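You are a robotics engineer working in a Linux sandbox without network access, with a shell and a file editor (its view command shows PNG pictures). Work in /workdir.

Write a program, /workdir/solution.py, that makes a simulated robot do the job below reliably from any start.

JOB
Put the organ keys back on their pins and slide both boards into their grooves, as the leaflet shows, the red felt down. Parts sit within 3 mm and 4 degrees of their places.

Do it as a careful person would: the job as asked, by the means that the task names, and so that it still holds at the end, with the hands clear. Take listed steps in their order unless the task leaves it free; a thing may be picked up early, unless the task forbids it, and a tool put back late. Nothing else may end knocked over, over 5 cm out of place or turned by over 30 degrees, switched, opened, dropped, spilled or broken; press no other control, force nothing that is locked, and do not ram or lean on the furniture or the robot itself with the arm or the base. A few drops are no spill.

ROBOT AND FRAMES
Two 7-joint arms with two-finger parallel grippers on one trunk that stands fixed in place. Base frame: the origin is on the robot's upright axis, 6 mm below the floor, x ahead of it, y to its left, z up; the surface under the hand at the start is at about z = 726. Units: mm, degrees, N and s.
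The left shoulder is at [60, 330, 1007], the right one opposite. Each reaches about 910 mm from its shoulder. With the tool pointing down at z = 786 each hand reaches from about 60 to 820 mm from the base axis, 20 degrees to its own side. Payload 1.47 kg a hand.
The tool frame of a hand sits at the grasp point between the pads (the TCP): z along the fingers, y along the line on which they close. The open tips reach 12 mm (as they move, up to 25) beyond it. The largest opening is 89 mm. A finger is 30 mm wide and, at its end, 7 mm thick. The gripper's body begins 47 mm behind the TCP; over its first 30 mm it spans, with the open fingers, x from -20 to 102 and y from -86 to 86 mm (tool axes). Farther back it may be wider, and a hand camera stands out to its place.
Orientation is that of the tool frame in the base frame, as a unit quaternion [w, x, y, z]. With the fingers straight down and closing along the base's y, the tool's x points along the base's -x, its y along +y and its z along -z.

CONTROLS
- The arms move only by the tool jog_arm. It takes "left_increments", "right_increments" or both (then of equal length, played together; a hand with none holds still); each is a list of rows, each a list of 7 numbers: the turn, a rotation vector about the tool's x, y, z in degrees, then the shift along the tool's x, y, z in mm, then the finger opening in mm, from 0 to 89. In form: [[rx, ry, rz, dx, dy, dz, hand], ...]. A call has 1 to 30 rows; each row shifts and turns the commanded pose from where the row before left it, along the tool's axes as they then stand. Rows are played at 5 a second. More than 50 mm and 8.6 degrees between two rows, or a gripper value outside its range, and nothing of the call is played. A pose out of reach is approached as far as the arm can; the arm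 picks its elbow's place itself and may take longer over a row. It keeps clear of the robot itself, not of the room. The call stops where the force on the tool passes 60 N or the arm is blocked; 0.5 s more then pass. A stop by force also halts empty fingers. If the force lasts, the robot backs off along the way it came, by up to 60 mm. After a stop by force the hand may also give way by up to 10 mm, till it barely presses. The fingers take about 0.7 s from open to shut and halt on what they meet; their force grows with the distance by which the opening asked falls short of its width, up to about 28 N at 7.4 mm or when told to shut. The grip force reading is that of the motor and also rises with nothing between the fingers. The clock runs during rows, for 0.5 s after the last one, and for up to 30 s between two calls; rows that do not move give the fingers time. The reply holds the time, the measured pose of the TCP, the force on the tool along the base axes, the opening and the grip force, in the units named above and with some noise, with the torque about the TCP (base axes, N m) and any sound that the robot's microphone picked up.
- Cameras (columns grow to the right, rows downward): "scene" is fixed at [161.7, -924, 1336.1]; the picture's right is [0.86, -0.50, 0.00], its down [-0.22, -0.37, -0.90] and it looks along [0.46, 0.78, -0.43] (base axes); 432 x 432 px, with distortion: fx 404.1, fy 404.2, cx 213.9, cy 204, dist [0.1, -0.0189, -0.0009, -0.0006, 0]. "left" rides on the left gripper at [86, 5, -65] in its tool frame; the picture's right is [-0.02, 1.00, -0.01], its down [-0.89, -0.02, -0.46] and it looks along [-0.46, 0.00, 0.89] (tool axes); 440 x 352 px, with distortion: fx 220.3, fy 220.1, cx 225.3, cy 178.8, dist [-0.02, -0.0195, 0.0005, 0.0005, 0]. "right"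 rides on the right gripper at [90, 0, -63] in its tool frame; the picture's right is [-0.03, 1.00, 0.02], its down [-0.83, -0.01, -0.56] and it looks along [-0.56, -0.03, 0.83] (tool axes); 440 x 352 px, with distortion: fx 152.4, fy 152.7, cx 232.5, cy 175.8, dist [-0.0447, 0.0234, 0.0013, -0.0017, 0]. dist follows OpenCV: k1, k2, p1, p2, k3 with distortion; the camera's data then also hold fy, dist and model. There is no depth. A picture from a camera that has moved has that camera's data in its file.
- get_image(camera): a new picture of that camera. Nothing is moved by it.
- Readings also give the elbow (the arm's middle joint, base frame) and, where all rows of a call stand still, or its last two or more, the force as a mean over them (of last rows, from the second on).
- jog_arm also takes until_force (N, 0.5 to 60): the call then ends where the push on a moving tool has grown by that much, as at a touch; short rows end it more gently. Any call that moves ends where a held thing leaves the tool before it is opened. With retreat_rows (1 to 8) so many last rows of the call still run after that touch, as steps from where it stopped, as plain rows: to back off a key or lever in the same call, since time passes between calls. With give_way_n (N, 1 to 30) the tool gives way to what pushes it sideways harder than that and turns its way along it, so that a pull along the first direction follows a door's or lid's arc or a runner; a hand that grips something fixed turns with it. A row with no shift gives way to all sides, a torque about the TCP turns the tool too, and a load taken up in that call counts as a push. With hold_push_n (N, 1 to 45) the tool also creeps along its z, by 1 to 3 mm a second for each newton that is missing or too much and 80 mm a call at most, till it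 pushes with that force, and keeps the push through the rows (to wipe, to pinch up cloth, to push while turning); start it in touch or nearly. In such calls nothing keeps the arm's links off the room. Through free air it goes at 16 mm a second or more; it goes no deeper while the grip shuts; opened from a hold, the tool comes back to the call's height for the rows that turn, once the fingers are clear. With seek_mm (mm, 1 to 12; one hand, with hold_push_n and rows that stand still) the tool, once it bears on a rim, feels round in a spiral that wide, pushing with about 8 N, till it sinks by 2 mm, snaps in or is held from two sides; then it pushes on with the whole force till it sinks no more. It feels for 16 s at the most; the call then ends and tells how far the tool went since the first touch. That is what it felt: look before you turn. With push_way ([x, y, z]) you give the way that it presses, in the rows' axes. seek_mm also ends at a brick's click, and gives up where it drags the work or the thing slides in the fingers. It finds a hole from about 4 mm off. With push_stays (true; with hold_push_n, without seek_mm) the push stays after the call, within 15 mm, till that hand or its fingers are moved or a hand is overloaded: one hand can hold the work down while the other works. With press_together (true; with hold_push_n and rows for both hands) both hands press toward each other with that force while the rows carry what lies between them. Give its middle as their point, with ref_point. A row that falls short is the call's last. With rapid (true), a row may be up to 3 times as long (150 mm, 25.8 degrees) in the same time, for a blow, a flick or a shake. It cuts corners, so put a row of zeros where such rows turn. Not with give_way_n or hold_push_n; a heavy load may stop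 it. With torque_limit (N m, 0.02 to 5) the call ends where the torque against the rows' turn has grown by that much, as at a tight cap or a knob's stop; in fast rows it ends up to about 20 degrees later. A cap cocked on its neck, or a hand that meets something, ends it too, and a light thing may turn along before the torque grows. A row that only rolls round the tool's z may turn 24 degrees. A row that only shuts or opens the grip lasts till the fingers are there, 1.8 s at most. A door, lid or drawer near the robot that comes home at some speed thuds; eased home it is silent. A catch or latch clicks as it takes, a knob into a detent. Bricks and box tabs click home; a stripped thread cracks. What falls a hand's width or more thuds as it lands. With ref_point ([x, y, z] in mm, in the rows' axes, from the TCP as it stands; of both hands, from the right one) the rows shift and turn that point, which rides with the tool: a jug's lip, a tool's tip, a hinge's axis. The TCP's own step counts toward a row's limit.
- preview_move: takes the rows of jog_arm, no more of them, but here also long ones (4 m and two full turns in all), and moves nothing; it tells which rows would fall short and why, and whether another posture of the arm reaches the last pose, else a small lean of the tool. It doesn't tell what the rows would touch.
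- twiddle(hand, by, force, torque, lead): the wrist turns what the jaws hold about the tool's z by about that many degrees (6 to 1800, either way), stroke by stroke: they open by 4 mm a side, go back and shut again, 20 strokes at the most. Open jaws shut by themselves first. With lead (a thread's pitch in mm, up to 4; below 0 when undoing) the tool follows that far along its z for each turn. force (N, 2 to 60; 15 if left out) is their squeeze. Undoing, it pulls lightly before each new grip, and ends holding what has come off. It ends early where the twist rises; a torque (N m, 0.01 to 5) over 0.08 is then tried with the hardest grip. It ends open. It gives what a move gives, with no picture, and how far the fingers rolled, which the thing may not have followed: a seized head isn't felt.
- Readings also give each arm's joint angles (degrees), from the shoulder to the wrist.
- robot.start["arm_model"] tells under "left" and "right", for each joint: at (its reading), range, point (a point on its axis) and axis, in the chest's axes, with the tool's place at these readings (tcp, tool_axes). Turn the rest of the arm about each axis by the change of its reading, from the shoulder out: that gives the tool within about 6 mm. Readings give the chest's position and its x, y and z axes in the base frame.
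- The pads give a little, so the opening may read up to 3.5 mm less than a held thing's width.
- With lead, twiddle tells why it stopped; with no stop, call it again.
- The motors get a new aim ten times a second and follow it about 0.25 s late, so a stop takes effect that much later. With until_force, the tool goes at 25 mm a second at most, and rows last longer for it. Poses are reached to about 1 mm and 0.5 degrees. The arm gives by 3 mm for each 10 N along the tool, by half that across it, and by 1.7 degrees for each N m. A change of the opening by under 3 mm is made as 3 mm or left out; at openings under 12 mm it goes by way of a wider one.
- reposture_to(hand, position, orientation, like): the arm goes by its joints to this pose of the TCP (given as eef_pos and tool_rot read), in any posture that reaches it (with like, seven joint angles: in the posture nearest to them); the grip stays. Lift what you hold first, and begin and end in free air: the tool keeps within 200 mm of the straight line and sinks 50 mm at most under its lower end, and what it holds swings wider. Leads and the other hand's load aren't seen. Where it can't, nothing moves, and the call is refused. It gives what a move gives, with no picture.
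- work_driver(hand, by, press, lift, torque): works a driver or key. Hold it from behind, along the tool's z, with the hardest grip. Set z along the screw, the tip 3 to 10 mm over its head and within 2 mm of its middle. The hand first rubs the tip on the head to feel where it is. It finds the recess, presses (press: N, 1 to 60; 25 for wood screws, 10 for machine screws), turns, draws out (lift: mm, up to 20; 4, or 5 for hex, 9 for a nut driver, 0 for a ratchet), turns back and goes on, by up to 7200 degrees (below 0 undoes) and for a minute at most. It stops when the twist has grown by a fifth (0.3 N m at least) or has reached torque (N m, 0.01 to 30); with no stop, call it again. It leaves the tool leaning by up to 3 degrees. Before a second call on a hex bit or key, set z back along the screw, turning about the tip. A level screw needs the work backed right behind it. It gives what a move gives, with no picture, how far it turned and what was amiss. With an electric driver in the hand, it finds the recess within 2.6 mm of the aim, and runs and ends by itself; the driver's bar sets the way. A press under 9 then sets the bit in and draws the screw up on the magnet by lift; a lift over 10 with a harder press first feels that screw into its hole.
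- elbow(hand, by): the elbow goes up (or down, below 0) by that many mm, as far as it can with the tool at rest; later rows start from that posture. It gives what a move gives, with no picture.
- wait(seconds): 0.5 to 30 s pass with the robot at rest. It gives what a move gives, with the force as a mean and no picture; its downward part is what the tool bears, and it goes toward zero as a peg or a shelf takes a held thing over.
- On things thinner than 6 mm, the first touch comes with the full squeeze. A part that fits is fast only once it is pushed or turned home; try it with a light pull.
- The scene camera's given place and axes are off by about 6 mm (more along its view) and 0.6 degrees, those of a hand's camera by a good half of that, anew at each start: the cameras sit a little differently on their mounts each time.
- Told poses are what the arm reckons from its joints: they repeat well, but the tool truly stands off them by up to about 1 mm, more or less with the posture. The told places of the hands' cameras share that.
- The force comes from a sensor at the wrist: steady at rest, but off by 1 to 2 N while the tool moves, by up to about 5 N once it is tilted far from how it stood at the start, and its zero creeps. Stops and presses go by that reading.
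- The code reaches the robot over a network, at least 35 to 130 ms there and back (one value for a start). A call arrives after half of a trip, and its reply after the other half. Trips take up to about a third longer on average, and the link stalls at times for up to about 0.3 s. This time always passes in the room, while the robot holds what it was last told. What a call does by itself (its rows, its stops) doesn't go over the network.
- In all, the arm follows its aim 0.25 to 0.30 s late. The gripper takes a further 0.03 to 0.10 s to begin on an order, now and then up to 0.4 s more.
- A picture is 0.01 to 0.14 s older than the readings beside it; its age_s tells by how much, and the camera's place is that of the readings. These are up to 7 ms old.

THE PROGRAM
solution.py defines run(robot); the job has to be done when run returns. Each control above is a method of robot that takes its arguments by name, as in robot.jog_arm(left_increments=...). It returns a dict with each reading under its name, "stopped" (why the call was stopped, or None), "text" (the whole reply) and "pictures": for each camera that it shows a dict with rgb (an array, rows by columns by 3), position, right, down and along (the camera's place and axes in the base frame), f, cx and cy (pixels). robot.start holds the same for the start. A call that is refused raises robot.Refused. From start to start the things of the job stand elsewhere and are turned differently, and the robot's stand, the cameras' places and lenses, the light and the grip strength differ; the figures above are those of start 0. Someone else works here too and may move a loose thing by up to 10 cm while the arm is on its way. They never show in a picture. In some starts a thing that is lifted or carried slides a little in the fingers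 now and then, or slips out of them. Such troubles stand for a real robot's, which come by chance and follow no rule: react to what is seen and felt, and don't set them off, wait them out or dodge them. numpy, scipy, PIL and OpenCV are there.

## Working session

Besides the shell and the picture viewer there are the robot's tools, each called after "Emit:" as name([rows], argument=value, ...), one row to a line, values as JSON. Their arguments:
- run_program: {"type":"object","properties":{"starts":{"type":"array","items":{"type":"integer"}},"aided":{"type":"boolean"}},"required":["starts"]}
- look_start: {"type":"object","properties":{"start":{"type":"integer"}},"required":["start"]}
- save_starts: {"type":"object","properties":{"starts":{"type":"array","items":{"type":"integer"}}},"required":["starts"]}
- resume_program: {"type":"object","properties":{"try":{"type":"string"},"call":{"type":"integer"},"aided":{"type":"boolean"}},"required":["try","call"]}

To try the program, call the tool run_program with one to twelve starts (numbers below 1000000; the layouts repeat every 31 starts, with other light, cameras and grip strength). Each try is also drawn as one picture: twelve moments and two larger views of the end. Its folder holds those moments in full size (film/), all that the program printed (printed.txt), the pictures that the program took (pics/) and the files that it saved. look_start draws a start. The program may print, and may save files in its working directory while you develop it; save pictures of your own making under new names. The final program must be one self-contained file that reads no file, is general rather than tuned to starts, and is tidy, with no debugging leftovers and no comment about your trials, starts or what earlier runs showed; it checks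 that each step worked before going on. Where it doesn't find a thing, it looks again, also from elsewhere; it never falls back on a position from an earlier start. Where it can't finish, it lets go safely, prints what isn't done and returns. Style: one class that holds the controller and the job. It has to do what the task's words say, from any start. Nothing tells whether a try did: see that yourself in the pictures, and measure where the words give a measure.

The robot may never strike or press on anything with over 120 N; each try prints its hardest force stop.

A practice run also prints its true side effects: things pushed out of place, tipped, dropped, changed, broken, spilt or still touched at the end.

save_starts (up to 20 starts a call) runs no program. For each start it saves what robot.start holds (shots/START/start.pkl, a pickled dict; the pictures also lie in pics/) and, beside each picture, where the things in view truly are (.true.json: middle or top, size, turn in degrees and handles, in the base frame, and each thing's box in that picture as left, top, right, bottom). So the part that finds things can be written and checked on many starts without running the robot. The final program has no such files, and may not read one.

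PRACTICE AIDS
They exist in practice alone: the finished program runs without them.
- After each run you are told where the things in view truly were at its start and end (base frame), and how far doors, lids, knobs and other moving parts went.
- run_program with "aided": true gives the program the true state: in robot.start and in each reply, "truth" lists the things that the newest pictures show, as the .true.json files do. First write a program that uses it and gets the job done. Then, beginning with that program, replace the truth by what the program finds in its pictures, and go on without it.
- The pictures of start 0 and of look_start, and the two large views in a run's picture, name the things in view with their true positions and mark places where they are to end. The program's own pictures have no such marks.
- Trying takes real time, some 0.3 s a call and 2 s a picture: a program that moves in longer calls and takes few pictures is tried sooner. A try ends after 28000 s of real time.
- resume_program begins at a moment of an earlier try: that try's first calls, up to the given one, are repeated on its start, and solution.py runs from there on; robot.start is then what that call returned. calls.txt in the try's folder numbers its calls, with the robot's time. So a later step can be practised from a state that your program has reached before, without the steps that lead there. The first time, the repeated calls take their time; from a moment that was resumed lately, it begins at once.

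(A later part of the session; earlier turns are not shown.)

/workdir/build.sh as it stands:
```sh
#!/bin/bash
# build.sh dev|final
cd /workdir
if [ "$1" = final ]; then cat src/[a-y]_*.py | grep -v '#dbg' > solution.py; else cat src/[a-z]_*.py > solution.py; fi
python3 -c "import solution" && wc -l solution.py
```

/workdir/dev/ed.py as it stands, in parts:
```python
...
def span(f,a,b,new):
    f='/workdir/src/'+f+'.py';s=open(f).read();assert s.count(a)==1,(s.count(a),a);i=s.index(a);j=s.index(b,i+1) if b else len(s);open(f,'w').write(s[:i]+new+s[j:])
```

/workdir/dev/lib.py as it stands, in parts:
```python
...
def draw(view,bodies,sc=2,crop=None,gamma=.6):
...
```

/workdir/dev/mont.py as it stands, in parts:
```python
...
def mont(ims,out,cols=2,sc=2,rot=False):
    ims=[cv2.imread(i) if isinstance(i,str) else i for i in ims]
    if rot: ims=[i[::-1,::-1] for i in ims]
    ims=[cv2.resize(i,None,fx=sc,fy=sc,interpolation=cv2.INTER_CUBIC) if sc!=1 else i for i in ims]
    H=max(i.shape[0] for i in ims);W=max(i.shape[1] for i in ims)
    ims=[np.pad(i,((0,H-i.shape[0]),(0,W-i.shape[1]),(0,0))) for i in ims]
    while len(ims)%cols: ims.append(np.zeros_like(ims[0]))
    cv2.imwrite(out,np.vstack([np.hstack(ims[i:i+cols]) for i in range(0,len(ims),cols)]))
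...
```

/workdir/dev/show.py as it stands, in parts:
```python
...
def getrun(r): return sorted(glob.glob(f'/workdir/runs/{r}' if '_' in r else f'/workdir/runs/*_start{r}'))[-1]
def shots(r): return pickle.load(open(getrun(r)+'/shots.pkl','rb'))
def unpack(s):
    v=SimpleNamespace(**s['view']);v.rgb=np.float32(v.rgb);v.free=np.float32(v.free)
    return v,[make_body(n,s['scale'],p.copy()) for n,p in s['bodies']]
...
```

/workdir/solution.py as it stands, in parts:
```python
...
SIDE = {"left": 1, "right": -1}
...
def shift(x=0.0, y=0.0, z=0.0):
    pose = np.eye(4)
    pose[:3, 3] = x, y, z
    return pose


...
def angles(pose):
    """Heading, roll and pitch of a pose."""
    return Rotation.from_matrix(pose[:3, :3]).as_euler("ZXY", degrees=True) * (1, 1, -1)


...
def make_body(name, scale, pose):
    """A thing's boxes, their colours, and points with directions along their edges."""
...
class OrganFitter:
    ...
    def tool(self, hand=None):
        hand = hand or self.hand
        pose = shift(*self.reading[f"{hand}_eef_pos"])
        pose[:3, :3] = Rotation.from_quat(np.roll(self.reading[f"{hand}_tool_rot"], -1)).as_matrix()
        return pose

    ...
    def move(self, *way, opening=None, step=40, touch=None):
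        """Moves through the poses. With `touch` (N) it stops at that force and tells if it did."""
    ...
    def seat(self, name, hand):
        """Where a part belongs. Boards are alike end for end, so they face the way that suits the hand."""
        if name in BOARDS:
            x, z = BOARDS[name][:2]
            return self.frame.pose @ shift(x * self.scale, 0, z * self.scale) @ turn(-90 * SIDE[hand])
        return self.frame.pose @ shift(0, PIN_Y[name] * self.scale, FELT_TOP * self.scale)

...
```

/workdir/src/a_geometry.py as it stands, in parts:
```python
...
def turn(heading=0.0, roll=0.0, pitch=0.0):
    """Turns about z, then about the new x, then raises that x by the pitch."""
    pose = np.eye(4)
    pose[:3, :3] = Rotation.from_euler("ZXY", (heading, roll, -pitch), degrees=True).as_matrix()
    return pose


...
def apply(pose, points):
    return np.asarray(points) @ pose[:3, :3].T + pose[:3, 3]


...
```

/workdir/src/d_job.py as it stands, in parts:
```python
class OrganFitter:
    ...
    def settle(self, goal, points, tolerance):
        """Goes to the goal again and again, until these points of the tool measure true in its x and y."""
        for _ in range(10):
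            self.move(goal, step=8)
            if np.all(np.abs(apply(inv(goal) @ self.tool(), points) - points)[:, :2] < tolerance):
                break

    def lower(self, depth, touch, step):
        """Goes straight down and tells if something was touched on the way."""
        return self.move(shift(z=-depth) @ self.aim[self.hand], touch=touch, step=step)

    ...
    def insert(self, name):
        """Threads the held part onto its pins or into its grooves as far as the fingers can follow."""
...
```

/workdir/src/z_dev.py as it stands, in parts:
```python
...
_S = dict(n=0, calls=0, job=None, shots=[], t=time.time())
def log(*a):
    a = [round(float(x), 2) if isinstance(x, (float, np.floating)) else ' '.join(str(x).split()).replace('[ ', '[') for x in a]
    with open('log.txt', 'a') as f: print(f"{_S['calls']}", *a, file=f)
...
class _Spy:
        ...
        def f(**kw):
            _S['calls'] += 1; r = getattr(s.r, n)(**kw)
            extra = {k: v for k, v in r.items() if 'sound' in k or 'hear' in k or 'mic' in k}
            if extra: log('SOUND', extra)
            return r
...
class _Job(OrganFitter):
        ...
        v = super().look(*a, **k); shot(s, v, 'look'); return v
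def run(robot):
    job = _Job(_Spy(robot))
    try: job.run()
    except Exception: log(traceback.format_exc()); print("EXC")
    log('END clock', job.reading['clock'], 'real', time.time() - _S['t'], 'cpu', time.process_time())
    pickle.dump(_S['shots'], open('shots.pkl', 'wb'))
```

```bash
cd /workdir && ls runs | tail -4; ls runs/012_start0 runs/012_start0/film; W=260 ./L 0 222 250 a; cat dev/show.py
```

```text
011_start4
012_start0
012_start2
012_start4
runs/012_start0:
calls.txt
film
film.png
log.txt
pics
printed.txt
shots.pkl
solution.py

runs/012_start0/film:
00_0s.png
01_29s.png
02_56s.png
03_82s.png
04_128s.png
05_168s.png
06_212s.png
07_269s.png
08_335s.png
09_415s.png
10_515s.png
11_620s.png
222 held fit 0.63 0.63 [0.23 -0.15 0 ] [-0.06 0.01 -0.01]
222 frame fit 0.45 [-0.22 0.85 0 ] [0.28 0 0 ]
223 mv l [626.09 49.48 822.78 -11.1 -0.01 -1.59] err [0.01 -0.18 -0.08 -0.26 0.15 -0.38] w 11.9 F [0.3, -0.1, 0.1] [0.01, 0.04, 0.02]
224 mv l [626.09 49.48 822.78 -11.1 -0.01 -1.59] err [0.11 -0.08 -0.08 -0.26 0.15 -0.38] w 11.9 F [0.3, -0.1, 0.2] [0.0, 0.04, 0.02]
225 mv l [626.09 49.48 822.78 -11.1 -0.01 -1.59] err [0.01 0.02 0.02 0.2 -0.02 0.09] w 11.9 F [0.2, -0.1, 0.2] [0.01, 0.02, 0.03]
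226 mv l [626.09 49.48 822.78 -11.1 -0.01 -1.59] err [-0.09 0.02 -0.18 0.2 -0.02 0.09] w 11.9 F [0.1, 0.0, 0.1] [0.0, 0.0, 0.03]
227 mv l [626.09 49.48 822.78 -11.1 -0.01 -1.59] err [-0.09 0.02 -0.28 -0.26 -0.14 0.11] w 11.9 F [0.2, -0.1, 0.0] [0.03, 0.01, 0.03]
228 mv l [626.09 49.48 822.78 -11.1 -0.01 -1.59] err [-0.09 0.02 -0.28 -0.26 -0.14 0.11] w 11.9 F [0.1, -0.1, 0.0] [0.02, 0.0, 0.03]
229 mv l [626.09 49.48 822.78 -11.1 -0.01 -1.59] err [-0.09 0.12 -0.38 0.2 -0.14 0.11] w 11.9 F [0.1, -0.2, 0.0] [0.03, -0.01, 0.02]
230 mv l [626.09 49.48 822.78 -11.1 -0.01 -1.59] err [-0.29 0.02 0.72 0.2 -0.14 0.11] w 11.9 F [0.0, -0.1, -0.2] [0.02, -0.01, 0.03]
231 mv l [625.92 49.49 810.98 -11 -0.07 -1.54] err [0.18 -0.39 2.32 -0.13 0.02 -0.19] w 12.2 F [0.8, -1.0, 3.3] [-0.04, -0.1, -0.06]
231 insert C 0 entry 27.73 end 20.5 at [-0.4 -0.4 23.24] [-0.03 -0.05 -1.63]
233 mv l [626.03 49.26 812.37 -11.07 -0.06 -1.63] err [-0.13 0.24 -1.77 -0.07 0.11 -0.22] w 17.7 F [-0.1, -0.1, 0.3] [0.01, -0.02, 0.02]
234 mv l [625.95 49.4 846.31 -11.1 -0.01 -1.74] err [-0.75 0.3 -0.01 -0.03 -0.05 0.02] w 17.7 F [-0.1, 0.1, 0.2] [-0.02, -0.02, 0.02]
235 mv l [585.97 -17.96 858.36 -9.76 0.03 17.28] err [0.03 -0.14 0.04 -0.18 0.21 0.13] w 88.7 F [0.0, -0.2, 0.6] [0.03, 0.02, 0.03]
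236 seating C 0.64 [0.06 0.33 0.35 0.07 0.38 0.39 0.31 0.24 0.2 0.22 0.64 0.64 0.62] [26.74 18.69]
237 mv l [712.23 24.38 833.1 -11.16 0 15 ] err [-0.43 0.42 -0.3 0.26 -0.17 0.14] w 0.0 F [0.0, 0.0, 0.6] [0.01, 0.02, 0.02]
238 mv l [712.23 24.38 833.1 -11.16 0 15 ] err [0.47 -0.28 -0.5 0.17 0.02 -0.45] w 0.0 F [0.0, -0.2, 0.6] [0.02, 0.03, 0.03]
239 mv l [712.51 24.21 794.8 -11.08 0.01 14.77] err [0.29 -0.21 24.8 0.08 0.01 -0.23] w 0.0 F [-0.2, -0.2, 1.1] [-0.01, 0.02, 0.01] TOUCH
239 pressed 21.5
240 mv l [585.97 -17.96 858.36 -9.76 0.03 17.28] err [-0.77 0.46 -0.66 -0.08 0.09 0.25] w 88.4 F [-0.1, 0.0, 0.4] [0.0, 0.01, 0.02]
241 seating C 0.63 [0.06 0.36 0.4 0.06 0.42 0.42 0.34 0.25 0.22 0.23 0.62 0.63 0.6 ] [26.4 19.52]
242 mv l [712.23 24.38 833.1 -11.16 0 15 ] err [-0.33 0.22 0 -0.19 0.01 0.25] w 0.0 F [-0.1, -0.1, 0.4] [0.02, -0.01, 0.03]
243 mv l [712.23 24.38 833.1 -11.16 0 15 ] err [-0.33 0.42 -0.1 -0.04 0.18 -0.24] w 0.0 F [-0.3, 0.0, 0.7] [0.01, -0.02, 0.03]
244 mv l [712.03 24.63 795.04 -11.18 0.09 14.88] err [0.27 -0.23 24.46 -0.02 0.08 -0.23] w 0.0 F [-0.7, 0.2, 1.4] [0.02, 0.01, 0.03] TOUCH
244 pressed 21.4
245 mv l [585.97 -17.96 858.36 -9.76 0.03 17.28] err [-0.17 -0.14 -0.86 0.03 0.07 0.14] w 88.7 F [-0.2, -0.1, 0.6] [0.02, 0.0, 0.03]
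246 seating C 0.6 [0.03 0.27 0.38 0.05 0.41 0.42 0.34 0.27 0.19 0.2 0.6 0.6 0.35] [26.29 20 ]
247 mv l [712.23 24.38 833.1 -11.16 0 15 ] err [-0.93 -0.18 0 0.04 -0.05 -0.1 ] w 0.0 F [-0.3, 0.0, 0.6] [0.0, -0.01, 0.02]
248 mv l [712.23 24.38 833.1 -11.16 0 15 ] err [0.47 0.22 -0.1 0.15 -0.06 -0.1 ] w 0.0 F [-0.2, 0.1, 0.6] [-0.01, -0.02, 0.02]
249 mv l [712.51 24.51 795.04 -11.08 -0.03 14.95] err [0.59 0.29 24.46 0.09 0.08 -0.06] w 0.0 F [-0.7, 0.2, 1.8] [0.02, 0.02, 0.02] TOUCH
249 pressed 21.4
249 TROUBLE C it does not sit right
250 mv l [713.1 24.8 819.5 -11.04 0.01 14.92] err [0 -0.1 0.4 0.05 0.04 -0.03] w 4.1 F [-0.5, -0.3, 1.9] [0.02, -0.01, 0.02]
# show.py run idx... : overlays
import sys; sys.path.insert(0,'/workdir/dev')
from lib import *
def getrun(r): return sorted(glob.glob(f'/workdir/runs/{r}' if '_' in r else f'/workdir/runs/*_start{r}'))[-1]
def shots(r): return pickle.load(open(getrun(r)+'/shots.pkl','rb'))
def unpack(s):
    v=SimpleNamespace(**s['view']);v.rgb=np.float32(v.rgb);v.free=np.float32(v.free)
    return v,[make_body(n,s['scale'],p.copy()) for n,p in s['bodies']]
if __name__=='__main__':
    S=shots(sys.argv[1]);sc=float(sys.argv[2]);ims=[]
    idx=[i for a in sys.argv[3:] for i in ([int(a)] if a.lstrip('-').isdigit() else [j for j,s in enumerate(S) if s['tag']==a])]
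    for i in idx:
        v,B=unpack(S[i]);im=draw(v,B if sc>1 else [],sc);cv2.putText(im,f"{i} {S[i]['tag']}",(4,14),0,.5,(255,255,0));ims.append(im[:int(310*sc)])
    mont(ims,'/workdir/tmp/a.png',min(len(ims),int(1330/440/sc)),1)
```

```bash
cd /workdir && W=260 ./L 2 218 246 a | cut -c1-330;  W=200 ./L 4 199 280 | head -70
```

```text
218 mv l [377.48 -7.45 758.8 75.1 -0.22 -0.16] err [-0.08 -0.05 -0.1 -0.06 -0.05 -0.05] w 11.5 F [-0.3, 0.0, 0.3] [0.07, 0.0, 0.04]
218 grip 11.5 11.82 [-9.07 0 33.71 0 0 -0.2 ]
219 mv l [377.43 -7.48 778.74 75.07 -0.25 -0.18] err [-0.13 0.18 -0.74 -0.03 -0.03 -0.03] w 11.5 F [-0.1, 0.1, -0.5] [-0.03, 0.01, 0.01]
220 mv l [599.41 89.1 825.25 5.47 0 -1.7 ] err [-0.71 0.8 0.35 0.37 -0.14 -0.02] w 11.5 F [0.0, 0.2, -0.4] [-0.03, 0.02, 0.01]
221 mv l [599.41 89.1 825.25 5.47 0 -1.7 ] err [-0.01 0.4 -0.05 0.37 -0.14 -0.02] w 11.5 F [0.0, 0.2, -0.4] [-0.04, 0.01, 0.02]
222 held fit 0.61 0.61 [0.17 -0.03 -0.01] [-0.01 0 -0.15]
222 frame fit 0.35 [-0.2 0.79 0 ] [0.29 0 0 ]
223 mv l [598.47 89.78 818.24 5.78 0 -1.56] err [0.03 0.22 -0.04 0.07 -0.02 -0.17] w 11.5 F [-0.2, 0.2, -0.6] [-0.03, -0.01, 0.01]
224 mv l [598.49 89.91 806.93 5.81 -0.01 -1.64] err [0.31 0.19 1.17 -0.08 -0.03 0.26] w 11.5 F [-0.4, 0.4, 1.5] [0.0, -0.16, 0.03]
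224 insert C 0 entry 26.28 end 20.0 at [0.06 0.25 21.17] [-0.05 -0.04 -1.32]
226 mv l [598.68 90.03 807.63 5.77 -0.03 -1.51] err [-0.08 -0.53 -0.43 -0.04 0.23 -0.2 ] w 16.8 F [-0.1, 0.2, -0.1] [-0.04, 0.0, 0.01]
227 mv l [598.63 89.71 842.37 5.75 0.09 -1.61] err [-0.03 0.29 0.03 -0.02 0.12 -0.1 ] w 16.8 F [-0.1, 0.2, -0.3] [-0.04, 0.0, 0.01]
228 mv l [574.27 8.87 852.42 2.72 -4.33 17.44] err [-0.87 -0.27 -0.32 -0.16 -0.13 -0.03] w 88.8 F [-0.2, -0.6, -0.1] [0.1, -0.02, 0.03]
229 seating C 0.66 [0.07 0.26 0.2 0.09 0.35 0.31 0.26 0.2 0.37 0.3 0.64 0.66 0.53] [25.75 19.02]
230 mv l [684.5 90.19 830.22 5.77 0 15 ] err [1 -0.19 0.28 -0.2 0.09 -0.15] w 0.0 F [-0.3, -0.5, 0.0] [0.07, -0.02, 0.04]
231 mv l [684.5 90.19 830.22 5.77 0 15 ] err [-0.2 0.31 0.28 -0.2 0.09 -0.15] w 0.0 F [-0.2, -0.5, -0.1] [0.07, -0.01, 0.03]
232 mv l [684.38 90.38 792.39 5.66 0.04 14.93] err [-0.08 -0.48 15.71 -0.1 0.04 -0.07] w 0.0 F [-0.3, -0.4, -0.1] [0.07, -0.02, 0.02] TOUCH
232 pressed 12.88
233 mv l [574.27 8.87 852.42 2.72 -4.33 17.44] err [-0.77 0.03 -0.22 0.11 0.17 0.2 ] w 88.8 F [-0.3, -0.7, -0.3] [0.1, -0.04, 0.05]
234 seating C 0.64 [0.53 0.2 0.61 0.64 0.21 0.44 0.6 0.2 0.23 0.22 0.11 0.14 0.21] [-2.64 11.34]
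235 mv l [684.5 90.19 830.22 5.77 0 15 ] err [-0.2 -0.09 -0.32 0.01 -0.07 0.07] w 0.0 F [-0.3, -0.5, 0.0] [0.07, -0.01, 0.02]
236 mv l [684.5 90.19 830.22 5.77 0 15 ] err [0.2 0.31 0.08 0.01 -0.07 0.19] w 0.0 F [-0.3, -0.4, 0.0] [0.07, -0.02, 0.02]
237 mv l [684.62 90.38 792.27 5.77 -0.04 15.09] err [0.38 -0.18 8.53 0 -0.04 0.09] w 0.0 F [-0.4, -0.5, -0.2] [0.08, -0.04, 0.02] TOUCH
237 pressed 5.58
238 mv l [574.27 8.87 852.42 2.72 -4.33 17.44] err [-0.27 -0.37 -0.12 0.09 -0.05 -0.03] w 88.8 F [-0.3, -0.7, -0.2] [0.09, -0.04, 0.05]
239 seating C 0.49 [0.28 0.3 0.49 0.46 0.35 0.36 0.25 0.32 0.32 0.24 0.12 0.16 0.18] [4.73 7.42]
240 mv l [684.5 90.19 830.22 5.77 0 15 ] err [0.2 0.51 -0.12 0.01 -0.05 -0.15] w 0.0 F [-0.3, -0.7, 0.0] [0.09, -0.02, 0.03]
241 mv l [684.5 90.19 830.22 5.77 0 15 ] err [0.1 0.51 -0.12 0.01 -0.06 -0.04] w 0.0 F [-0.2, -0.5, 0.0] [0.07, -0.02, 0.04]
242 mv l [684.56 90.5 792.15 5.77 -0.03 14.98] err [0.34 -1.2 3.55 0 -0.03 -0.02] w 0.0 F [-2.3, -0.9, 4.8] [0.04, 0.07, 0.02]
242 pressed 0.48
242 TROUBLE C it does not sit right
243 mv l [684.76 89.78 794.28 5.77 -0.05 14.97] err [0.04 -0.48 1.52 0 -0.02 -0.01] w 0.0 F [-0.2, -0.7, 0.4] [0.07, -0.02, 0.02]
244 mv l [684.79 89.49 860.15 5.77 -0.06 14.96] err [-0.09 0.71 -10.05 0 0 -0.12] w 4.0 F [-0.3, -0.6, -0.4] [0.08, -0.03, 0.03] stopped in row 2 (left hand): the held thing left the tool; the commanded pose is now the measured one
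244 Traceback (most recent call last): File "solution.py", line 852, in run self.insert(name) if plan.final else self.set_down() ~~~~~~~~~~~^^^^^^ File "solution.py", line 806, in insert raise RuntimeError("it does not sit right") RuntimeError: it does not sit
244 END clock 449.0 real 477.84 cpu 34.83
199 pressed 0.26
199 TROUBLE A# it does not sit right
222 found B 0.39 [763.18 411.36 725.47] [166.16 0 -0.01]
222 found G 0.46 [780 460.5 724.05] [172.94 0 -0.03]
222 found C 0.46 [710.69 208.71 730.87] [159.32 0.01 -0.01]
222 found D 0.56 [752.31 324.75 726.36] [175.54 0 -0.02]
222 found A 0.48 [746.8 245.49 729.22] [164.59 0 -0.01]
222 found A# 0.48 [912.74 342.23 725.45] [170.1 0 -0.01]
222 found F 0.54 [769.36 409.91 725.36] [166.31 0.01 0 ]
222 found C' 0.64 [672.25 -402.9 730.79] [174.51 0.01 0 ]
222 found E 0.65 [676.92 -347.84 730.5 ] [-173.78 0 -0.01]
222 found front board 0.47 [802.5 -229.49 729.4 ] [92.61 0 0 ]
222 found stop board 0.3 [812.4 -244.1 732.32] [92.64 0.01 0 ]
222 plan A# left final False cost 35.7 room -1.14 [85.65 -4.95 34.49 180 -12 25 ] 18.15
224 pick fit 0.34 [5.48 -6.59 0.02] [0.08 0 0.01]
224 TROUBLE A# the part is no longer where it was
247 found F 0.36 [759.73 408.88 732.8 ] [166.71 0 -0.01]
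247 found C 0.53 [770.17 410.88 726.54] [166.39 0 -0.03]
247 found D 0.53 [758.5 325.18 727.19] [175.58 0.01 -0.03]
247 found A# 0.33 [748.31 246.01 730.41] [164.45 0 -0.02]
247 found B 0.54 [758.72 370.32 727.2 ] [-9.99 0 -0.03]
247 found G 0.48 [786.69 460.84 725.05] [172.89 0 0 ]
247 found C' 0.64 [672.27 -402.67 730.59] [174.56 0.01 -0.01]
247 found E 0.66 [676.74 -347.62 730.39] [-173.71 0 -0.02]
247 found A 0.5 [741.5 247.98 730.15] [164.59 0 0 ]
247 found stop board 0.3 [709.19 211.92 730.7 ] [163.9 0 0 ]
247 found front board 0.76 [803.49 -251.66 728.87] [92.73 0 -0.01]
247 plan A# left final False cost 19.95 room 2.23 [80.24 0 29.84 180 0 12 ] 16.68
250 pick fit 0.46 [-1.52 -0.97 -0.01] [0.59 0 0 ]
253 TROUBLE A# the fingers met something beside the part
276 found G 0.46 [779.95 460.51 724.35] [172.88 0 -0.01]
276 found D 0.57 [757.63 324.41 726.21] [175.49 0 0 ]
276 found A 0.5 [747.06 245.24 729.1 ] [164.46 0 -0.02]
276 found F 0.54 [769.4 409.96 725.38] [166.28 0.01 0.01]
276 found B 0.58 [764.32 368.34 726.13] [-10.1 0 -0.06]
276 found C 0.39 [786.03 459.68 724.33] [172.84 0 0 ]
276 found A# 0.33 [740.14 243.52 725.16] [164.42 0 -0.02]
276 found E 0.65 [677.22 -347.77 730.46] [-173.75 0 -0.03]
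276 found C' 0.63 [672.43 -402.87 730.61] [174.54 0.01 -0.01]
276 found stop board 0.29 [720.72 189.12 731.79] [159.32 0 0 ]
276 found front board 0.75 [804.01 -251.91 729.13] [92.73 -0.01 -0.01]
276 plan A# left final False cost 27.78 room 2.43 [15.24 4.93 46.82 180 12 12 ] 18.15
279 pick fit 0.25 [-1.05 -4.2 0.01] [-0.96 -0.01 0 ]
279 TROUBLE A# the part is no longer where it was
```

```bash
cd /workdir && grep ' shot ' runs/012_start0/log.txt | awk '$1>=220 && $1<=246'; python3 - <<'E'
import sys; sys.path.insert(0,'dev')
from show import *
S=shots('0')
idx=[i for i,s in enumerate(S) if s['call'] in (222,232,236)]
ims=[]
for i in idx[1:3]:
    v,B=unpack(S[i]); im=cv2.resize(np.uint8(v.rgb),None,fx=3,fy=3,interpolation=cv2.INTER_CUBIC); ims.append(im[100:950,330:1000])
mont(ims,'/workdir/tmp/a.png',2,1)
E
```

```text
222 shot 58 aim
232 shot 59 low
236 shot 60 look
236 shot 61 after
241 shot 62 look
241 shot 63 after
246 shot 64 look
246 shot 65 after
```

View /workdir/tmp/a.png

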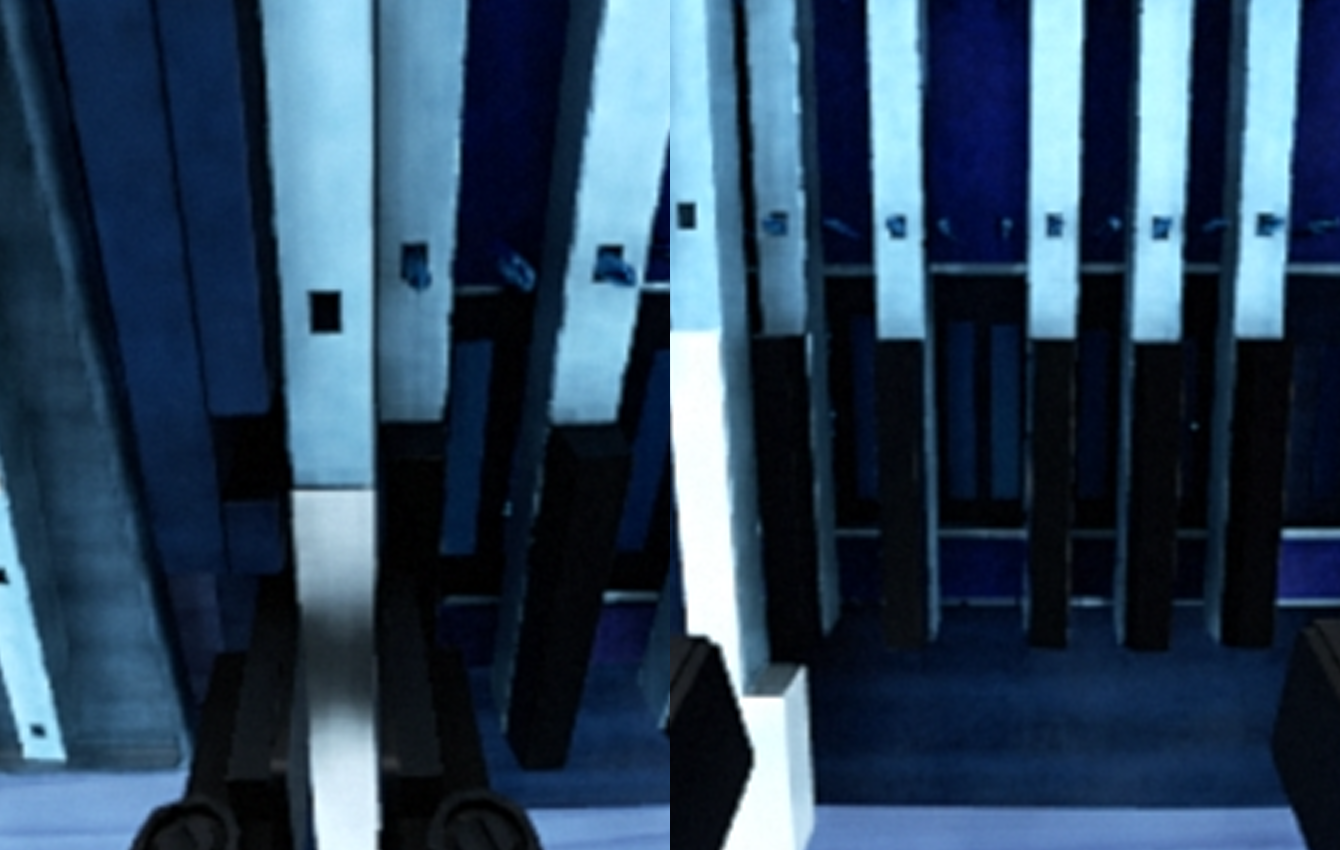

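```bash
cd /workdir && cat > dev/resume.py <<'E'
# resume.py run call [exp.py] : dev build that restores the job's state from the shots of an earlier try
import sys, os, base64; sys.path.insert(0,'/workdir/dev')
from show import *
S=[s for s in shots(sys.argv[1]) if s['call']<=int(sys.argv[2])]
s=S[-1]
st=dict(scale=s['scale'],table=s['table'],hand=s['hand'],nfit=s['nfit'],held=s['held'],tool=s['tool'],bodies=s['bodies'],
        trim={x['hand']:x['view']['trim'] for x in S},mount={x['hand']:inv(x['tool'])@x['view']['told'] for x in S})
os.system('./build.sh dev')
with open('solution.py','a') as f:
    f.write(f"\nimport base64\n_S['state']=pickle.loads(base64.b64decode({base64.b64encode(pickle.dumps(st))!r}))\n")
    if len(sys.argv)>3: f.write(open(sys.argv[3]).read())
print(os.path.basename(getrun(sys.argv[1])), 'state from call', s['call'], s['tag'])
E
python3 - <<'E'
import sys; sys.path.insert(0,'dev')
from ed import *
span('src/z_dev.py','def run(robot):',"    except Exception",'''def _restore(robot, st):
    pics = {h: robot.r.get_image(camera=h)['pictures'][h] for h in SIDE}
    robot.start = dict(robot.start, pictures=pics)
    job = _Job(robot)
    job.scale, job.table, job.hand = st['scale'], st['table'], st['hand']
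    job.trim.update(st['trim'])
    B = [make_body(n, job.scale, p) for n, p in st['bodies']]
    if st['held']:
        job.held = B.pop(); job.grip = inv(st['tool']) @ job.held.pose
    job.frame, job.fitted, job.loose = B[0], B[1:1 + st['nfit']], B[1 + st['nfit']:]
    job.opening = {h: min(89, job.reading[h + '_grip_width']) for h in SIDE}
    if st['held']: job.opening[job.hand] = 0
    return job
def run(robot):
    job = _restore(_Spy(robot), _S['state']) if 'state' in _S else _Job(_Spy(robot))
    try: exp(job) if 'exp' in globals() else job.work() if 'state' in _S else job.run()
''')
E
tail -8 src/z_dev.py; cat dev/ed.py
cat > tmp/e1.py <<'E'
def exp(job):
    def tr():
        r=job.robot.get_image(camera='left')
        for t in r.get('truth',[]):
            log('T',t) if abs(t.get('middle',t.get('top',[0,0]))[1]-50)<40 else None
    tr()
    for i in range(14):
        job.move(shift(z=-1)@job.aim['left'])
        left=inv(job.seat('C','left'))@job.tool()@job.grip
        log('h',left[:3,3],angles(left),job.reading['left_ft_force'],job.reading['left_moment'])
        if job.reading['left_ft_force'][2]>8: break
    tr()
E
python3 dev/resume.py 0 230 tmp/e1.py
```

```text
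    def look(s, *a, **k):
        v = super().look(*a, **k); shot(s, v, 'look'); return v
def run(robot):
    job = _Job(_Spy(robot))
    try: job.run()
    except Exception: log(traceback.format_exc()); print("EXC")
    log('END clock', job.reading['clock'], 'real', time.time() - _S['t'], 'cpu', time.process_time())
    pickle.dump(_S['shots'], open('shots.pkl', 'wb'))
def sub(f,a,b):
    f='/workdir/src/'+f+'.py';s=open(f).read();assert s.count(a)==1,(s.count(a),a);open(f,'w').write(s.replace(a,b))
def span(f,a,b,new):
    f='/workdir/src/'+f+'.py';s=open(f).read();assert s.count(a)==1,(s.count(a),a);i=s.index(a);j=s.index(b,i+1) if b else len(s);open(f,'w').write(s[:i]+new+s[j:])
895 solution.py
012_start0 state from call 222 aimTraceback (most recent call last):
  File "<stdin>", line 3, in <module>
  File "/workdir/dev/ed.py", line 4, in span
    f='/workdir/src/'+f+'.py';s=open(f).read();assert s.count(a)==1,(s.count(a),a);i=s.index(a);j=s.index(b,i+1) if b else len(s);open(f,'w').write(s[:i]+new+s[j:])
                                ~~~~^^^
FileNotFoundError: [Errno 2] No such file or directory: '/workdir/src/src/z_dev.py.py'
```

```bash
cd /workdir && python3 - <<'E'
import sys; sys.path.insert(0,'dev')
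from ed import *
span('z_dev','def run(robot):',"    except Exception",'''def _restore(robot, st):
    pics = {h: robot.r.get_image(camera=h)['pictures'][h] for h in SIDE}
    robot.start = dict(robot.start, pictures=pics)
    job = _Job(robot)
    job.scale, job.table, job.hand = st['scale'], st['table'], st['hand']
    job.trim.update(st['trim'])
    B = [make_body(n, job.scale, p) for n, p in st['bodies']]
    if st['held']:
        job.held = B.pop(); job.grip = inv(st['tool']) @ job.held.pose
    job.frame, job.fitted, job.loose = B[0], B[1:1 + st['nfit']], B[1 + st['nfit']:]
    job.opening = {h: min(89, job.reading[h + '_grip_width']) for h in SIDE}
    if st['held']: job.opening[job.hand] = 0
    return job
def run(robot):
    job = _restore(_Spy(robot), _S['state']) if 'state' in _S else _Job(_Spy(robot))
    try: exp(job) if 'exp' in globals() else job.work() if 'state' in _S else job.run()
''')
E
python3 dev/resume.py 0 230 tmp/e1.py
```

```text
908 solution.py
012_start0 state from call 222 aim
```

Emit:
resume_program(try="012_start0", call=230, aided=true)

```text
start 0: the program ran to its end; ended at 452 s after 18 calls; force stops 0; side effects: octave c is still touched; picture: runs/013_start0/film.png
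truly, at the start (base frame, mm): key frame middle [617.0, -38.0, 763.0], turned -101.0 degrees; white organ key middle [686.0, 314.0, 741.0], turned 80.0 degrees; black organ key middle [629.0, -250.0, 747.0], turned 103.0 degrees; white organ key middle [670.0, 222.0, 741.0], turned 80.0 degrees; black organ key middle [620.0, -305.0, 747.0], turned 95.0 degrees; white organ key middle [640.0, -457.0, 741.0], turned 99.0 degrees; white organ key middle [669.0, 129.0, 741.0], turned 73.0 degrees; black organ key middle [633.0, -332.0, 747.0], turned 95.0 degrees; white organ key middle [697.0, 348.0, 741.0], turned 85.0 degrees; black organ key middle [821.0, 218.0, 747.0], turned -10.0 degrees; white organ key middle [661.0, 175.0, 741.0], turned 80.0 degrees; black organ key middle [655.0, -402.0, 747.0], turned 101.0 degrees; white organ key middle [681.0, 281.0, 741.0], turned -97.0 degrees; white organ key middle [635.0, -502.0, 741.0], turned 99.0 degrees; low front board middle [768.0, -383.0, 743.0], turned 102.0 degrees; felted stop board middle [628.0, -367.0, 750.0], turned -172.0 degrees
truly, at the end (base frame, mm): key frame middle [617.0, -38.0, 763.0], turned -101.0 degrees; white organ key middle [640.0, 41.0, 786.0], turned -101.0 degrees; black organ key middle [665.0, 28.0, 770.0], turned -101.0 degrees; white organ key middle [670.0, 222.0, 741.0], turned 80.0 degrees; black organ key middle [650.0, -41.0, 770.0], turned -102.0 degrees; white organ key middle [640.0, -457.0, 741.0], turned 99.0 degrees; white organ key middle [669.0, 129.0, 741.0], turned 73.0 degrees; black organ key middle [644.0, -67.0, 770.0], turned -102.0 degrees; white organ key middle [697.0, 348.0, 741.0], turned 85.0 degrees; black organ key middle [640.0, -94.0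, 770.0], turned -101.0 degrees; white organ key middle [661.0, 175.0, 741.0], turned 80.0 degrees; black organ key middle [658.0, -2.0, 770.0], turned -101.0 degrees; white organ key middle [681.0, 281.0, 741.0], turned -97.0 degrees; white organ key middle [635.0, -502.0, 741.0], turned 99.0 degrees; low front board middle [768.0, -383.0, 743.0], turned 102.0 degrees; felted stop board middle [628.0, -367.0, 750.0], turned -172.0 degrees
```

```bash
cd /workdir && W=420 ./L 0 0 999 | cut -c1-420; echo; ./L 0 0 999 a | grep ' mv ' | cut -c50-140
```

```text
2 h [-0.64 0.01 32.27] [0.2 -0.14 -1.39] [0.0, 0.1, 0.0] [-0.01, -0.02, 0.02]
3 h [-0.76 0.09 31.07] [0.2 -0.14 -1.39] [-0.2, -0.1, 0.1] [0.0, -0.04, 0.01]
4 h [-0.56 0.13 30.07] [0.2 -0.14 -1.39] [-0.2, -0.2, 0.1] [0.01, -0.04, 0.02]
5 h [-0.58 0.23 28.57] [0.2 -0.14 -1.39] [-0.2, -0.2, 0.1] [0.01, -0.05, 0.01]
6 h [-0.68 0.21 27.57] [0.2 -0.14 -1.39] [-0.1, -0.1, 0.3] [0.01, -0.04, 0.02]
7 h [-0.68 0.21 27.67] [0.2 -0.14 -1.39] [-0.1, 0.0, 0.1] [-0.01, -0.02, 0.01]
8 h [-0.9 -0.09 26.31] [0.08 0.05 -1.87] [-0.2, -0.4, 0.2] [0.01, -0.04, -0.01]
9 h [-0.65 0.04 25.32] [-0.03 0.06 -1.76] [-0.3, -0.6, 0.6] [-0.02, -0.09, -0.04]
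10 h [-0.96 -0.43 24.32] [-0.03 0.06 -1.76] [-0.5, -0.6, 0.5] [-0.04, -0.07, -0.06]
11 h [-0.57 -0.36 23.42] [-0.03 0.06 -1.76] [1.0, -0.8, 0.6] [-0.01, 0.01, -0.05]
12 h [-0.67 -0.38 23.32] [-0.03 0.06 -1.76] [-1.2, 0.1, 2.6] [-0.03, -0.14, -0.05]
13 h [-0.67 -0.38 23.22] [-0.03 0.06 -1.76] [-2.3, 0.5, 4.4] [0.0, -0.1, -0.04]
14 h [-0.66 -0.38 22.77] [0.08 0.09 -1.42] [-3.8, 0.9, 5.9] [-0.03, -0.2, -0.05]
15 h [-0.49 -0.53 22.3 ] [0.08 0 -1.18] [-5.3, 1.4, 7.4] [-0.05, -0.33, -0.03]
16 END clock 451.8 real 358.96 cpu 0.67

[-0.1 0 -0.2 0 0 0 ] w 11.9 F [0.0, 0.1, 0.0] [-0.01, -0.02, 0.02]
r [-0.14 0.1 -0.28 0 0 0 ] w 11.9 F [-0.2, -0.1, 0.1] [0.0, -0.04, 0.01]
rr [0.14 0.04 -0.11 0 0 0 ] w 11.9 F [-0.2, -0.2, 0.1] [0.01, -0.04, 0.02]
rr [0.06 0.12 -0.54 0 0 0 ] w 11.9 F [-0.2, -0.2, 0.1] [0.01, -0.05, 0.01]
rr [-0.08 0.05 -0.22 0 0 0 ] w 11.9 F [-0.1, -0.1, 0.3] [0.01, -0.04, 0.02]
rr [-0.03 0.02 1.01 0 0 0 ] w 11.9 F [-0.1, 0.0, 0.1] [-0.01, -0.02, 0.01]
rr [-0.01 -0.39 0.11 -0.12 0.18 -0.48] w 11.9 F [-0.2, -0.4, 0.2] [0.01, -0.04, -0.01]
r [0.2 -0.06 0.04 -0.17 0.1 -0.12] w 11.9 F [-0.3, -0.6, 0.6] [-0.02, -0.09, -0.04]
[-0.32 -0.42 0.02 -0.09 0.05 -0.06] w 12.2 F [-0.5, -0.6, 0.5] [-0.04, -0.07, -0.06]
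rr [0.27 -0.17 0.11 -0.04 0.03 -0.03] w 12.2 F [1.0, -0.8, 0.6] [-0.01, 0.01, -0.05]
rr [0.01 -0.07 0.94 -0.02 0.01 -0.02] w 12.2 F [-1.2, 0.1, 2.6] [-0.03, -0.14, -0.05]
r [0 -0.03 1.28 -0.01 0.01 -0.01] w 12.2 F [-2.3, 0.5, 4.4] [0.0, -0.1, -0.04]
r [-0.2 -0.01 1.01 0.11 0.04 0.34] w 12.2 F [-3.8, 0.9, 5.9] [-0.03, -0.2, -0.05]
 [-0.08 -0.1 0.9 0.06 -0.07 0.41] w 12.2 F [-5.3, 1.4, 7.4] [-0.05, -0.33, -0.03]
```

```bash
cd /workdir && cat > tmp/e1.py <<'E'
def exp(job):
    seat=job.seat('C','left')
    for dx,dy,p in [(0,-1.2,0),(0,-.8,0),(0,-.4,0),(0,0,0),(0,.4,0),(0,.8,0),(-1.5,-.4,0),(-.7,-.4,0),(.7,-.4,0),(1.5,-.4,0),(0,-1.6,0)]:
        over=lambda h: seat@shift(dx,dy,h)@turn(pitch=p)@inv(job.grip)
        job.settle(over(30),apply(job.grip,[(53,0,0),(113,0,0)]),(.35,.25))
        s=inv(seat)@job.tool()@job.grip
        job.lower(10.3,touch=4,step=1)
        job.move()
        left=inv(seat)@job.tool()@job.grip
        R=seat[:3,:3]
        log('h',dx,dy,'y0',apply(s,[(53,0,0),(113,0,0)])[:,1],'end',apply(left,[(53,0,0),(113,0,0)]).ravel(),np.array(job.reading['left_ft_force'])@R,np.array(job.reading['left_moment'])@R)
        job.move(shift(z=30-left[2,3])@job.aim['left'],step=3)
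E
python3 dev/resume.py 012_start0 230 tmp/e1.py
```

```text
908 solution.py
012_start0 state from call 222 aim
```

Emit:
resume_program(try="012_start0", call=230)

```text
start 0: the program ran to its end; ended at 545 s after 98 calls; force stops 0; side effects: octave c is still touched; picture: runs/014_start0/film.png
truly, at the start (base frame, mm): key frame middle [617.0, -38.0, 763.0], turned -101.0 degrees; white organ key middle [686.0, 314.0, 741.0], turned 80.0 degrees; black organ key middle [629.0, -250.0, 747.0], turned 103.0 degrees; white organ key middle [670.0, 222.0, 741.0], turned 80.0 degrees; black organ key middle [620.0, -305.0, 747.0], turned 95.0 degrees; white organ key middle [640.0, -457.0, 741.0], turned 99.0 degrees; white organ key middle [669.0, 129.0, 741.0], turned 73.0 degrees; black organ key middle [633.0, -332.0, 747.0], turned 95.0 degrees; white organ key middle [697.0, 348.0, 741.0], turned 85.0 degrees; black organ key middle [821.0, 218.0, 747.0], turned -10.0 degrees; white organ key middle [661.0, 175.0, 741.0], turned 80.0 degrees; black organ key middle [655.0, -402.0, 747.0], turned 101.0 degrees; white organ key middle [681.0, 281.0, 741.0], turned -97.0 degrees; white organ key middle [635.0, -502.0, 741.0], turned 99.0 degrees; low front board middle [768.0, -383.0, 743.0], turned 102.0 degrees; felted stop board middle [628.0, -367.0, 750.0], turned -172.0 degrees
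truly, at the end (base frame, mm): key frame middle [617.0, -38.0, 763.0], turned -101.0 degrees; white organ key middle [639.0, 40.0, 791.0], turned -101.0 degrees; black organ key middle [664.0, 28.0, 770.0], turned -101.0 degrees; white organ key middle [670.0, 222.0, 741.0], turned 80.0 degrees; black organ key middle [650.0, -41.0, 770.0], turned -102.0 degrees; white organ key middle [640.0, -457.0, 741.0], turned 99.0 degrees; white organ key middle [669.0, 129.0, 741.0], turned 73.0 degrees; black organ key middle [644.0, -67.0, 770.0], turned -102.0 degrees; white organ key middle [697.0, 348.0, 741.0], turned 85.0 degrees; black organ key middle [640.0, -94.0, 770.0], turned -101.0 degrees; white organ key middle [661.0, 175.0, 741.0], turned 80.0 degrees; black organ key middle [657.0, -2.0, 770.0], turned -101.0 degrees; white organ key middle [681.0, 281.0, 741.0], turned -97.0 degrees; white organ key middle [635.0, -502.0, 741.0], turned 99.0 degrees; low front board middle [768.0, -383.0, 743.0], turned 102.0 degrees; felted stop board middle [628.0, -367.0, 750.0], turned -172.0 degrees
```

```bash
cd /workdir && W=420 ./L 0 0 999 | cut -c1-420
```

```text
3 h 0 -1.2 y0 [-1.02 -1.17] end [52.94 -0.8 21.31 112.93 -1.07 21.16] [-0.66 0.79 0.3 ] [0.03 -0.11 0.04]
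16 h 0 -0.8 y0 [-0.48 -0.14] end [53.36 -0.71 27.01 113.35 -0.62 27.73] [1.17 -2.32 0.1 ] [-0.06 -0.21 -0.21]
29 h 0 -0.4 y0 [-0.15 -0.3 ] end [53.4 0.05 30.58 113.4 -0.11 31.16] [0.67 2.27 0.3 ] [0.08 -0.08 0.19]
42 h 0 0 y0 [-0.12 -0.15] end [52.17 0.23 28.2 112.17 0.07 27.94] [2.05 -1.63 0.4 ] [-0.05 -0.18 -0.02]
49 h 0 0.4 y0 [0.32 0.41] end [53.01 0.61 28.73 113.01 0.58 28.58] [-0.41 -0.49 0.5 ] [-0.05 -0.06 -0.01]
53 h 0 0.8 y0 [0.66 0.86] end [53.29 0.63 28.78 113.29 0.83 28.89] [1.7 -1.91 0 ] [-0.04 -0.17 -0.16]
60 h -1.5 -0.4 y0 [-0.31 -0.22] end [51.84 -0.09 29.24 111.83 0.25 29.69] [-0.57 -0.21 1.1 ] [-0.01 -0.22 0.08]
65 h -0.7 -0.4 y0 [-0.56 -0.47] end [51.74 -0.43 28.2 111.74 -0.34 27.94] [0.61 1.55 0 ] [0.03 -0.11 0.27]
76 h 0.7 -0.4 y0 [-0.24 -0.39] end [53.62 -0.08 29.78 113.61 -0.35 29.98] [-0.92 0.53 0.4 ] [0.01 -0.11 -0.04]
85 h 1.5 -0.4 y0 [-0.29 -0.56] end [55.01 -0.08 29.78 115.01 -0.59 29.89] [-4.1 0.11 1.3 ] [0.06 -0.05 -0.03]
95 h 0 -1.6 y0 [-1.72 -1.52] end [53.11 -1.16 29.48 113.11 -1.08 29.59] [0.91 2.63 0.9 ] [0.15 -0.07 0.27]
96 END clock 545.4 real 278.22 cpu 0.85
```

```bash
cd /workdir && ./L 0 0 30 a | cut -c1-170
```

```text
1 mv l [625.35 48.4 819.82 -11.1 -0.01 -0.09] err [-0.05 0.3 -0.82 -0.15 0.09 -0.26] w 11.9 F [-0.1, 0.1, 0.2] [-0.02, -0.02, 0.02]
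2 mv l [625.32 48.58 809.03 -11.18 0.04 -0.22] err [0.18 0.32 2.27 -0.19 0.05 -0.02] w 11.9 F [-0.2, 0.8, 0.5] [0.02, -0.12, 0.04] TOUCH
3 mv l [625.5 48.9 811.3 -11.27 0.06 -0.23] err [0 0.1 0 -0.09 0.03 -0.01] w 11.9 F [-0.5, 0.9, 0.3] [0.01, -0.11, 0.04]
3 h 0 -1.2 y0 [-1.02 -1.17] end [52.94 -0.8 21.31 112.93 -1.07 21.16] [-0.66 0.79 0.3 ] [0.03 -0.11 0.04]
4 mv l [625.5 48.96 819.85 -11.32 0.08 -0.23] err [-1.1 0.34 -3.05 0.07 0.02 -1.16] w 12.2 F [-0.9, 1.4, -6.4] [0.11, 0.51, 0.07]
5 mv l [625.43 48.79 819.82 -11.1 -0.01 -0.09] err [-0.13 -0.59 -0.12 -0.15 0.06 -0.49] w 11.9 F [-1.3, 0.4, -5.3] [0.15, 0.45, 0.01]
6 mv l [625.43 48.79 819.82 -11.1 -0.01 -0.09] err [-0.13 -0.59 -0.12 -0.15 0.06 -0.49] w 11.9 F [-1.5, -0.1, -5.1] [0.12, 0.45, 0.01]
7 mv l [625.43 48.79 819.82 -11.1 -0.01 -0.09] err [-0.23 -0.69 -0.12 -0.03 0.09 -0.26] w 12.2 F [-2.6, -1.0, -4.8] [0.07, 0.45, -0.09]
8 mv l [625.43 48.79 819.82 -11.1 -0.01 -0.09] err [-0.23 -0.59 -0.12 -0.15 0.1 -0.15] w 12.2 F [-2.9, -0.9, -4.7] [0.08, 0.46, -0.03]
9 mv l [625.43 48.79 819.82 -11.1 -0.01 -0.09] err [-0.13 -0.19 -0.02 -0.15 -0.02 -0.14] w 12.2 F [-3.6, -1.3, -4.6] [0.06, 0.45, -0.09]
10 mv l [625.43 48.79 819.82 -11.1 -0.01 -0.09] err [-0.03 -0.09 -0.02 -0.15 0.02 0.2 ] w 12.2 F [-3.6, -1.3, -4.8] [0.04, 0.47, -0.16]
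11 mv l [625.43 48.79 819.82 -11.1 -0.01 -0.09] err [-0.03 -0.09 -0.02 -0.15 0.02 0.2 ] w 12.2 F [-3.8, -1.4, -4.6] [0.06, 0.44, -0.15]
12 mv l [625.43 48.79 819.82 -11.1 -0.01 -0.09] err [0.07 -0.09 -0.02 -0.15 0.02 0.2 ] w 12.2 F [-3.9, -1.3, -4.8] [0.05, 0.42, -0.16]
13 mv l [625.43 48.79 819.82 -11.1 -0.01 -0.09] err [2.27 0.61 3.08 -0.03 -0.14 0.91] w 12.2 F [-0.2, -1.6, 0.7] [-0.02, -0.09, -0.18]
14 mv l [625.43 48.79 819.82 -11.1 -0.01 -0.09] err [-0.13 0.11 0.68 0.32 -0.18 0.57] w 12.2 F [-0.4, -1.6, 1.0] [-0.08, -0.15, -0.16]
15 mv l [625.35 48.86 809.93 -10.94 -0.1 0.19] err [0.05 0.04 6.07 -0.08 -0.07 0.51] w 12.2 F [-1.2, -1.1, 1.0] [-0.11, -0.27, -0.24] TOUCH
16 mv l [625.4 48.9 816 -10.98 -0.13 0.45] err [0 0 0.1 -0.04 -0.04 0.14] w 12.2 F [0.7, -2.5, 0.1] [-0.1, -0.19, -0.21]
16 h 0 -0.8 y0 [-0.48 -0.14] end [53.36 -0.71 27.01 113.35 -0.62 27.73] [1.17 -2.32 0.1 ] [-0.06 -0.21 -0.21]
17 mv l [625.4 48.9 819.68 -11 -0.15 0.52] err [-0.3 0.3 -2.68 0.22 0.03 -0.62] w 12.2 F [1.6, -1.2, -4.4] [-0.03, 0.13, -0.15]
18 mv l [625.51 49.18 819.82 -11.1 -0.01 -0.09] err [-0.81 0.92 -0.82 0.19 0.26 -0.86] w 12.2 F [-0.2, 0.0, -6.3] [0.02, 0.42, -0.03]
19 mv l [625.51 49.18 819.82 -11.1 -0.01 -0.09] err [-0.21 0.32 0.18 0.19 0.17 -0.62] w 12.2 F [-0.7, 0.7, -6.6] [0.08, 0.44, 0.02]
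20 mv l [625.51 49.18 819.82 -11.1 -0.01 -0.09] err [-0.21 0.32 0.58 0.2 0.07 -0.49] w 12.2 F [-1.8, 1.2, -4.8] [0.06, 0.44, 0.01]
21 mv l [625.51 49.18 819.82 -11.1 -0.01 -0.09] err [0.19 0.02 0.58 0.08 0.12 0.08] w 12.2 F [-3.0, 1.6, -4.3] [0.08, 0.48, -0.04]
22 mv l [625.51 49.18 819.82 -11.1 -0.01 -0.09] err [0.19 0.22 0.58 0.08 -0.1 0.21] w 11.9 F [-3.4, 1.8, -3.0] [0.1, 0.45, -0.02]
23 mv l [625.51 49.18 819.82 -11.1 -0.01 -0.09] err [0.19 0.22 0.58 0.08 -0.21 0.22] w 11.9 F [-3.4, 1.8, -3.3] [0.09, 0.41, -0.02]
24 mv l [625.51 49.18 819.82 -11.1 -0.01 -0.09] err [0.29 -0.18 0.68 0.08 0.14 0.31] w 12.2 F [-2.9, 2.2, -3.1] [0.1, 0.3, 0.05]
25 mv l [625.51 49.18 819.82 -11.1 -0.01 -0.09] err [0.29 0.02 0.68 0.08 0.03 0.32] w 12.2 F [-0.4, 0.3, -1.1] [0.06, 0.31, 0.08]
26 mv l [625.51 49.18 819.82 -11.1 -0.01 -0.09] err [0.29 0.12 0.58 0.08 0.04 0.43] w 12.2 F [0.7, 0.0, -0.4] [0.05, 0.24, 0.07]
27 mv l [625.51 49.18 819.82 -11.1 -0.01 -0.09] err [0.19 0.42 0.18 -0.15 -0.06 0.56] w 12.2 F [2.1, 1.4, 0.1] [0.06, 0.14, 0.19]
28 mv l [625.62 49.43 809.63 -11.18 -0.04 0.19] err [-0.02 -0.33 9.67 0.04 0.14 0.84] w 12.2 F [0.2, 1.2, 0.8] [0.01, -0.09, 0.08] TOUCH
29 mv l [625.6 49.1 819.3 -11.16 0.03 0.61] err [0.1 0.7 0.5 -0.09 -0.1 -0.14] w 12.2 F [1.1, 2.1, 0.3] [0.06, -0.09, 0.19]
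29 h 0 -0.4 y0 [-0.15 -0.3 ] end [53.4 0.05 30.58 113.4 -0.11 31.16] [0.67 2.27 0.3 ] [0.08 -0.08 0.19]
30 mv l [625.66 49.52 819.54 -11.2 -0.02 0.54] err [0.04 0.28 0.26 -0.05 -0.05 -0.07] w 12.2 F [1.2, 2.3, 0.3] [0.07, -0.12, 0.16]
```

```bash
cd /workdir && python3 - <<'E'
import sys; sys.path.insert(0,'dev')
from show import *
S=shots('012_start0')
ims=[]
i=[i for i,s in enumerate(S) if s['tag']=='low'][0]
v,B=unpack(S[i]); g=lambda v:np.uint8(255*(v.rgb[...,::-1]/255)**.6)
im=cv2.resize(g(v),None,fx=5,fy=5,interpolation=cv2.INTER_CUBIC); ims.append(im[0:900,700:1360])
ims.append(draw(v,B,5)[0:900,700:1360])
mont(ims,'/workdir/tmp/a.png',2,1)
E
```

```text
(no output)
```

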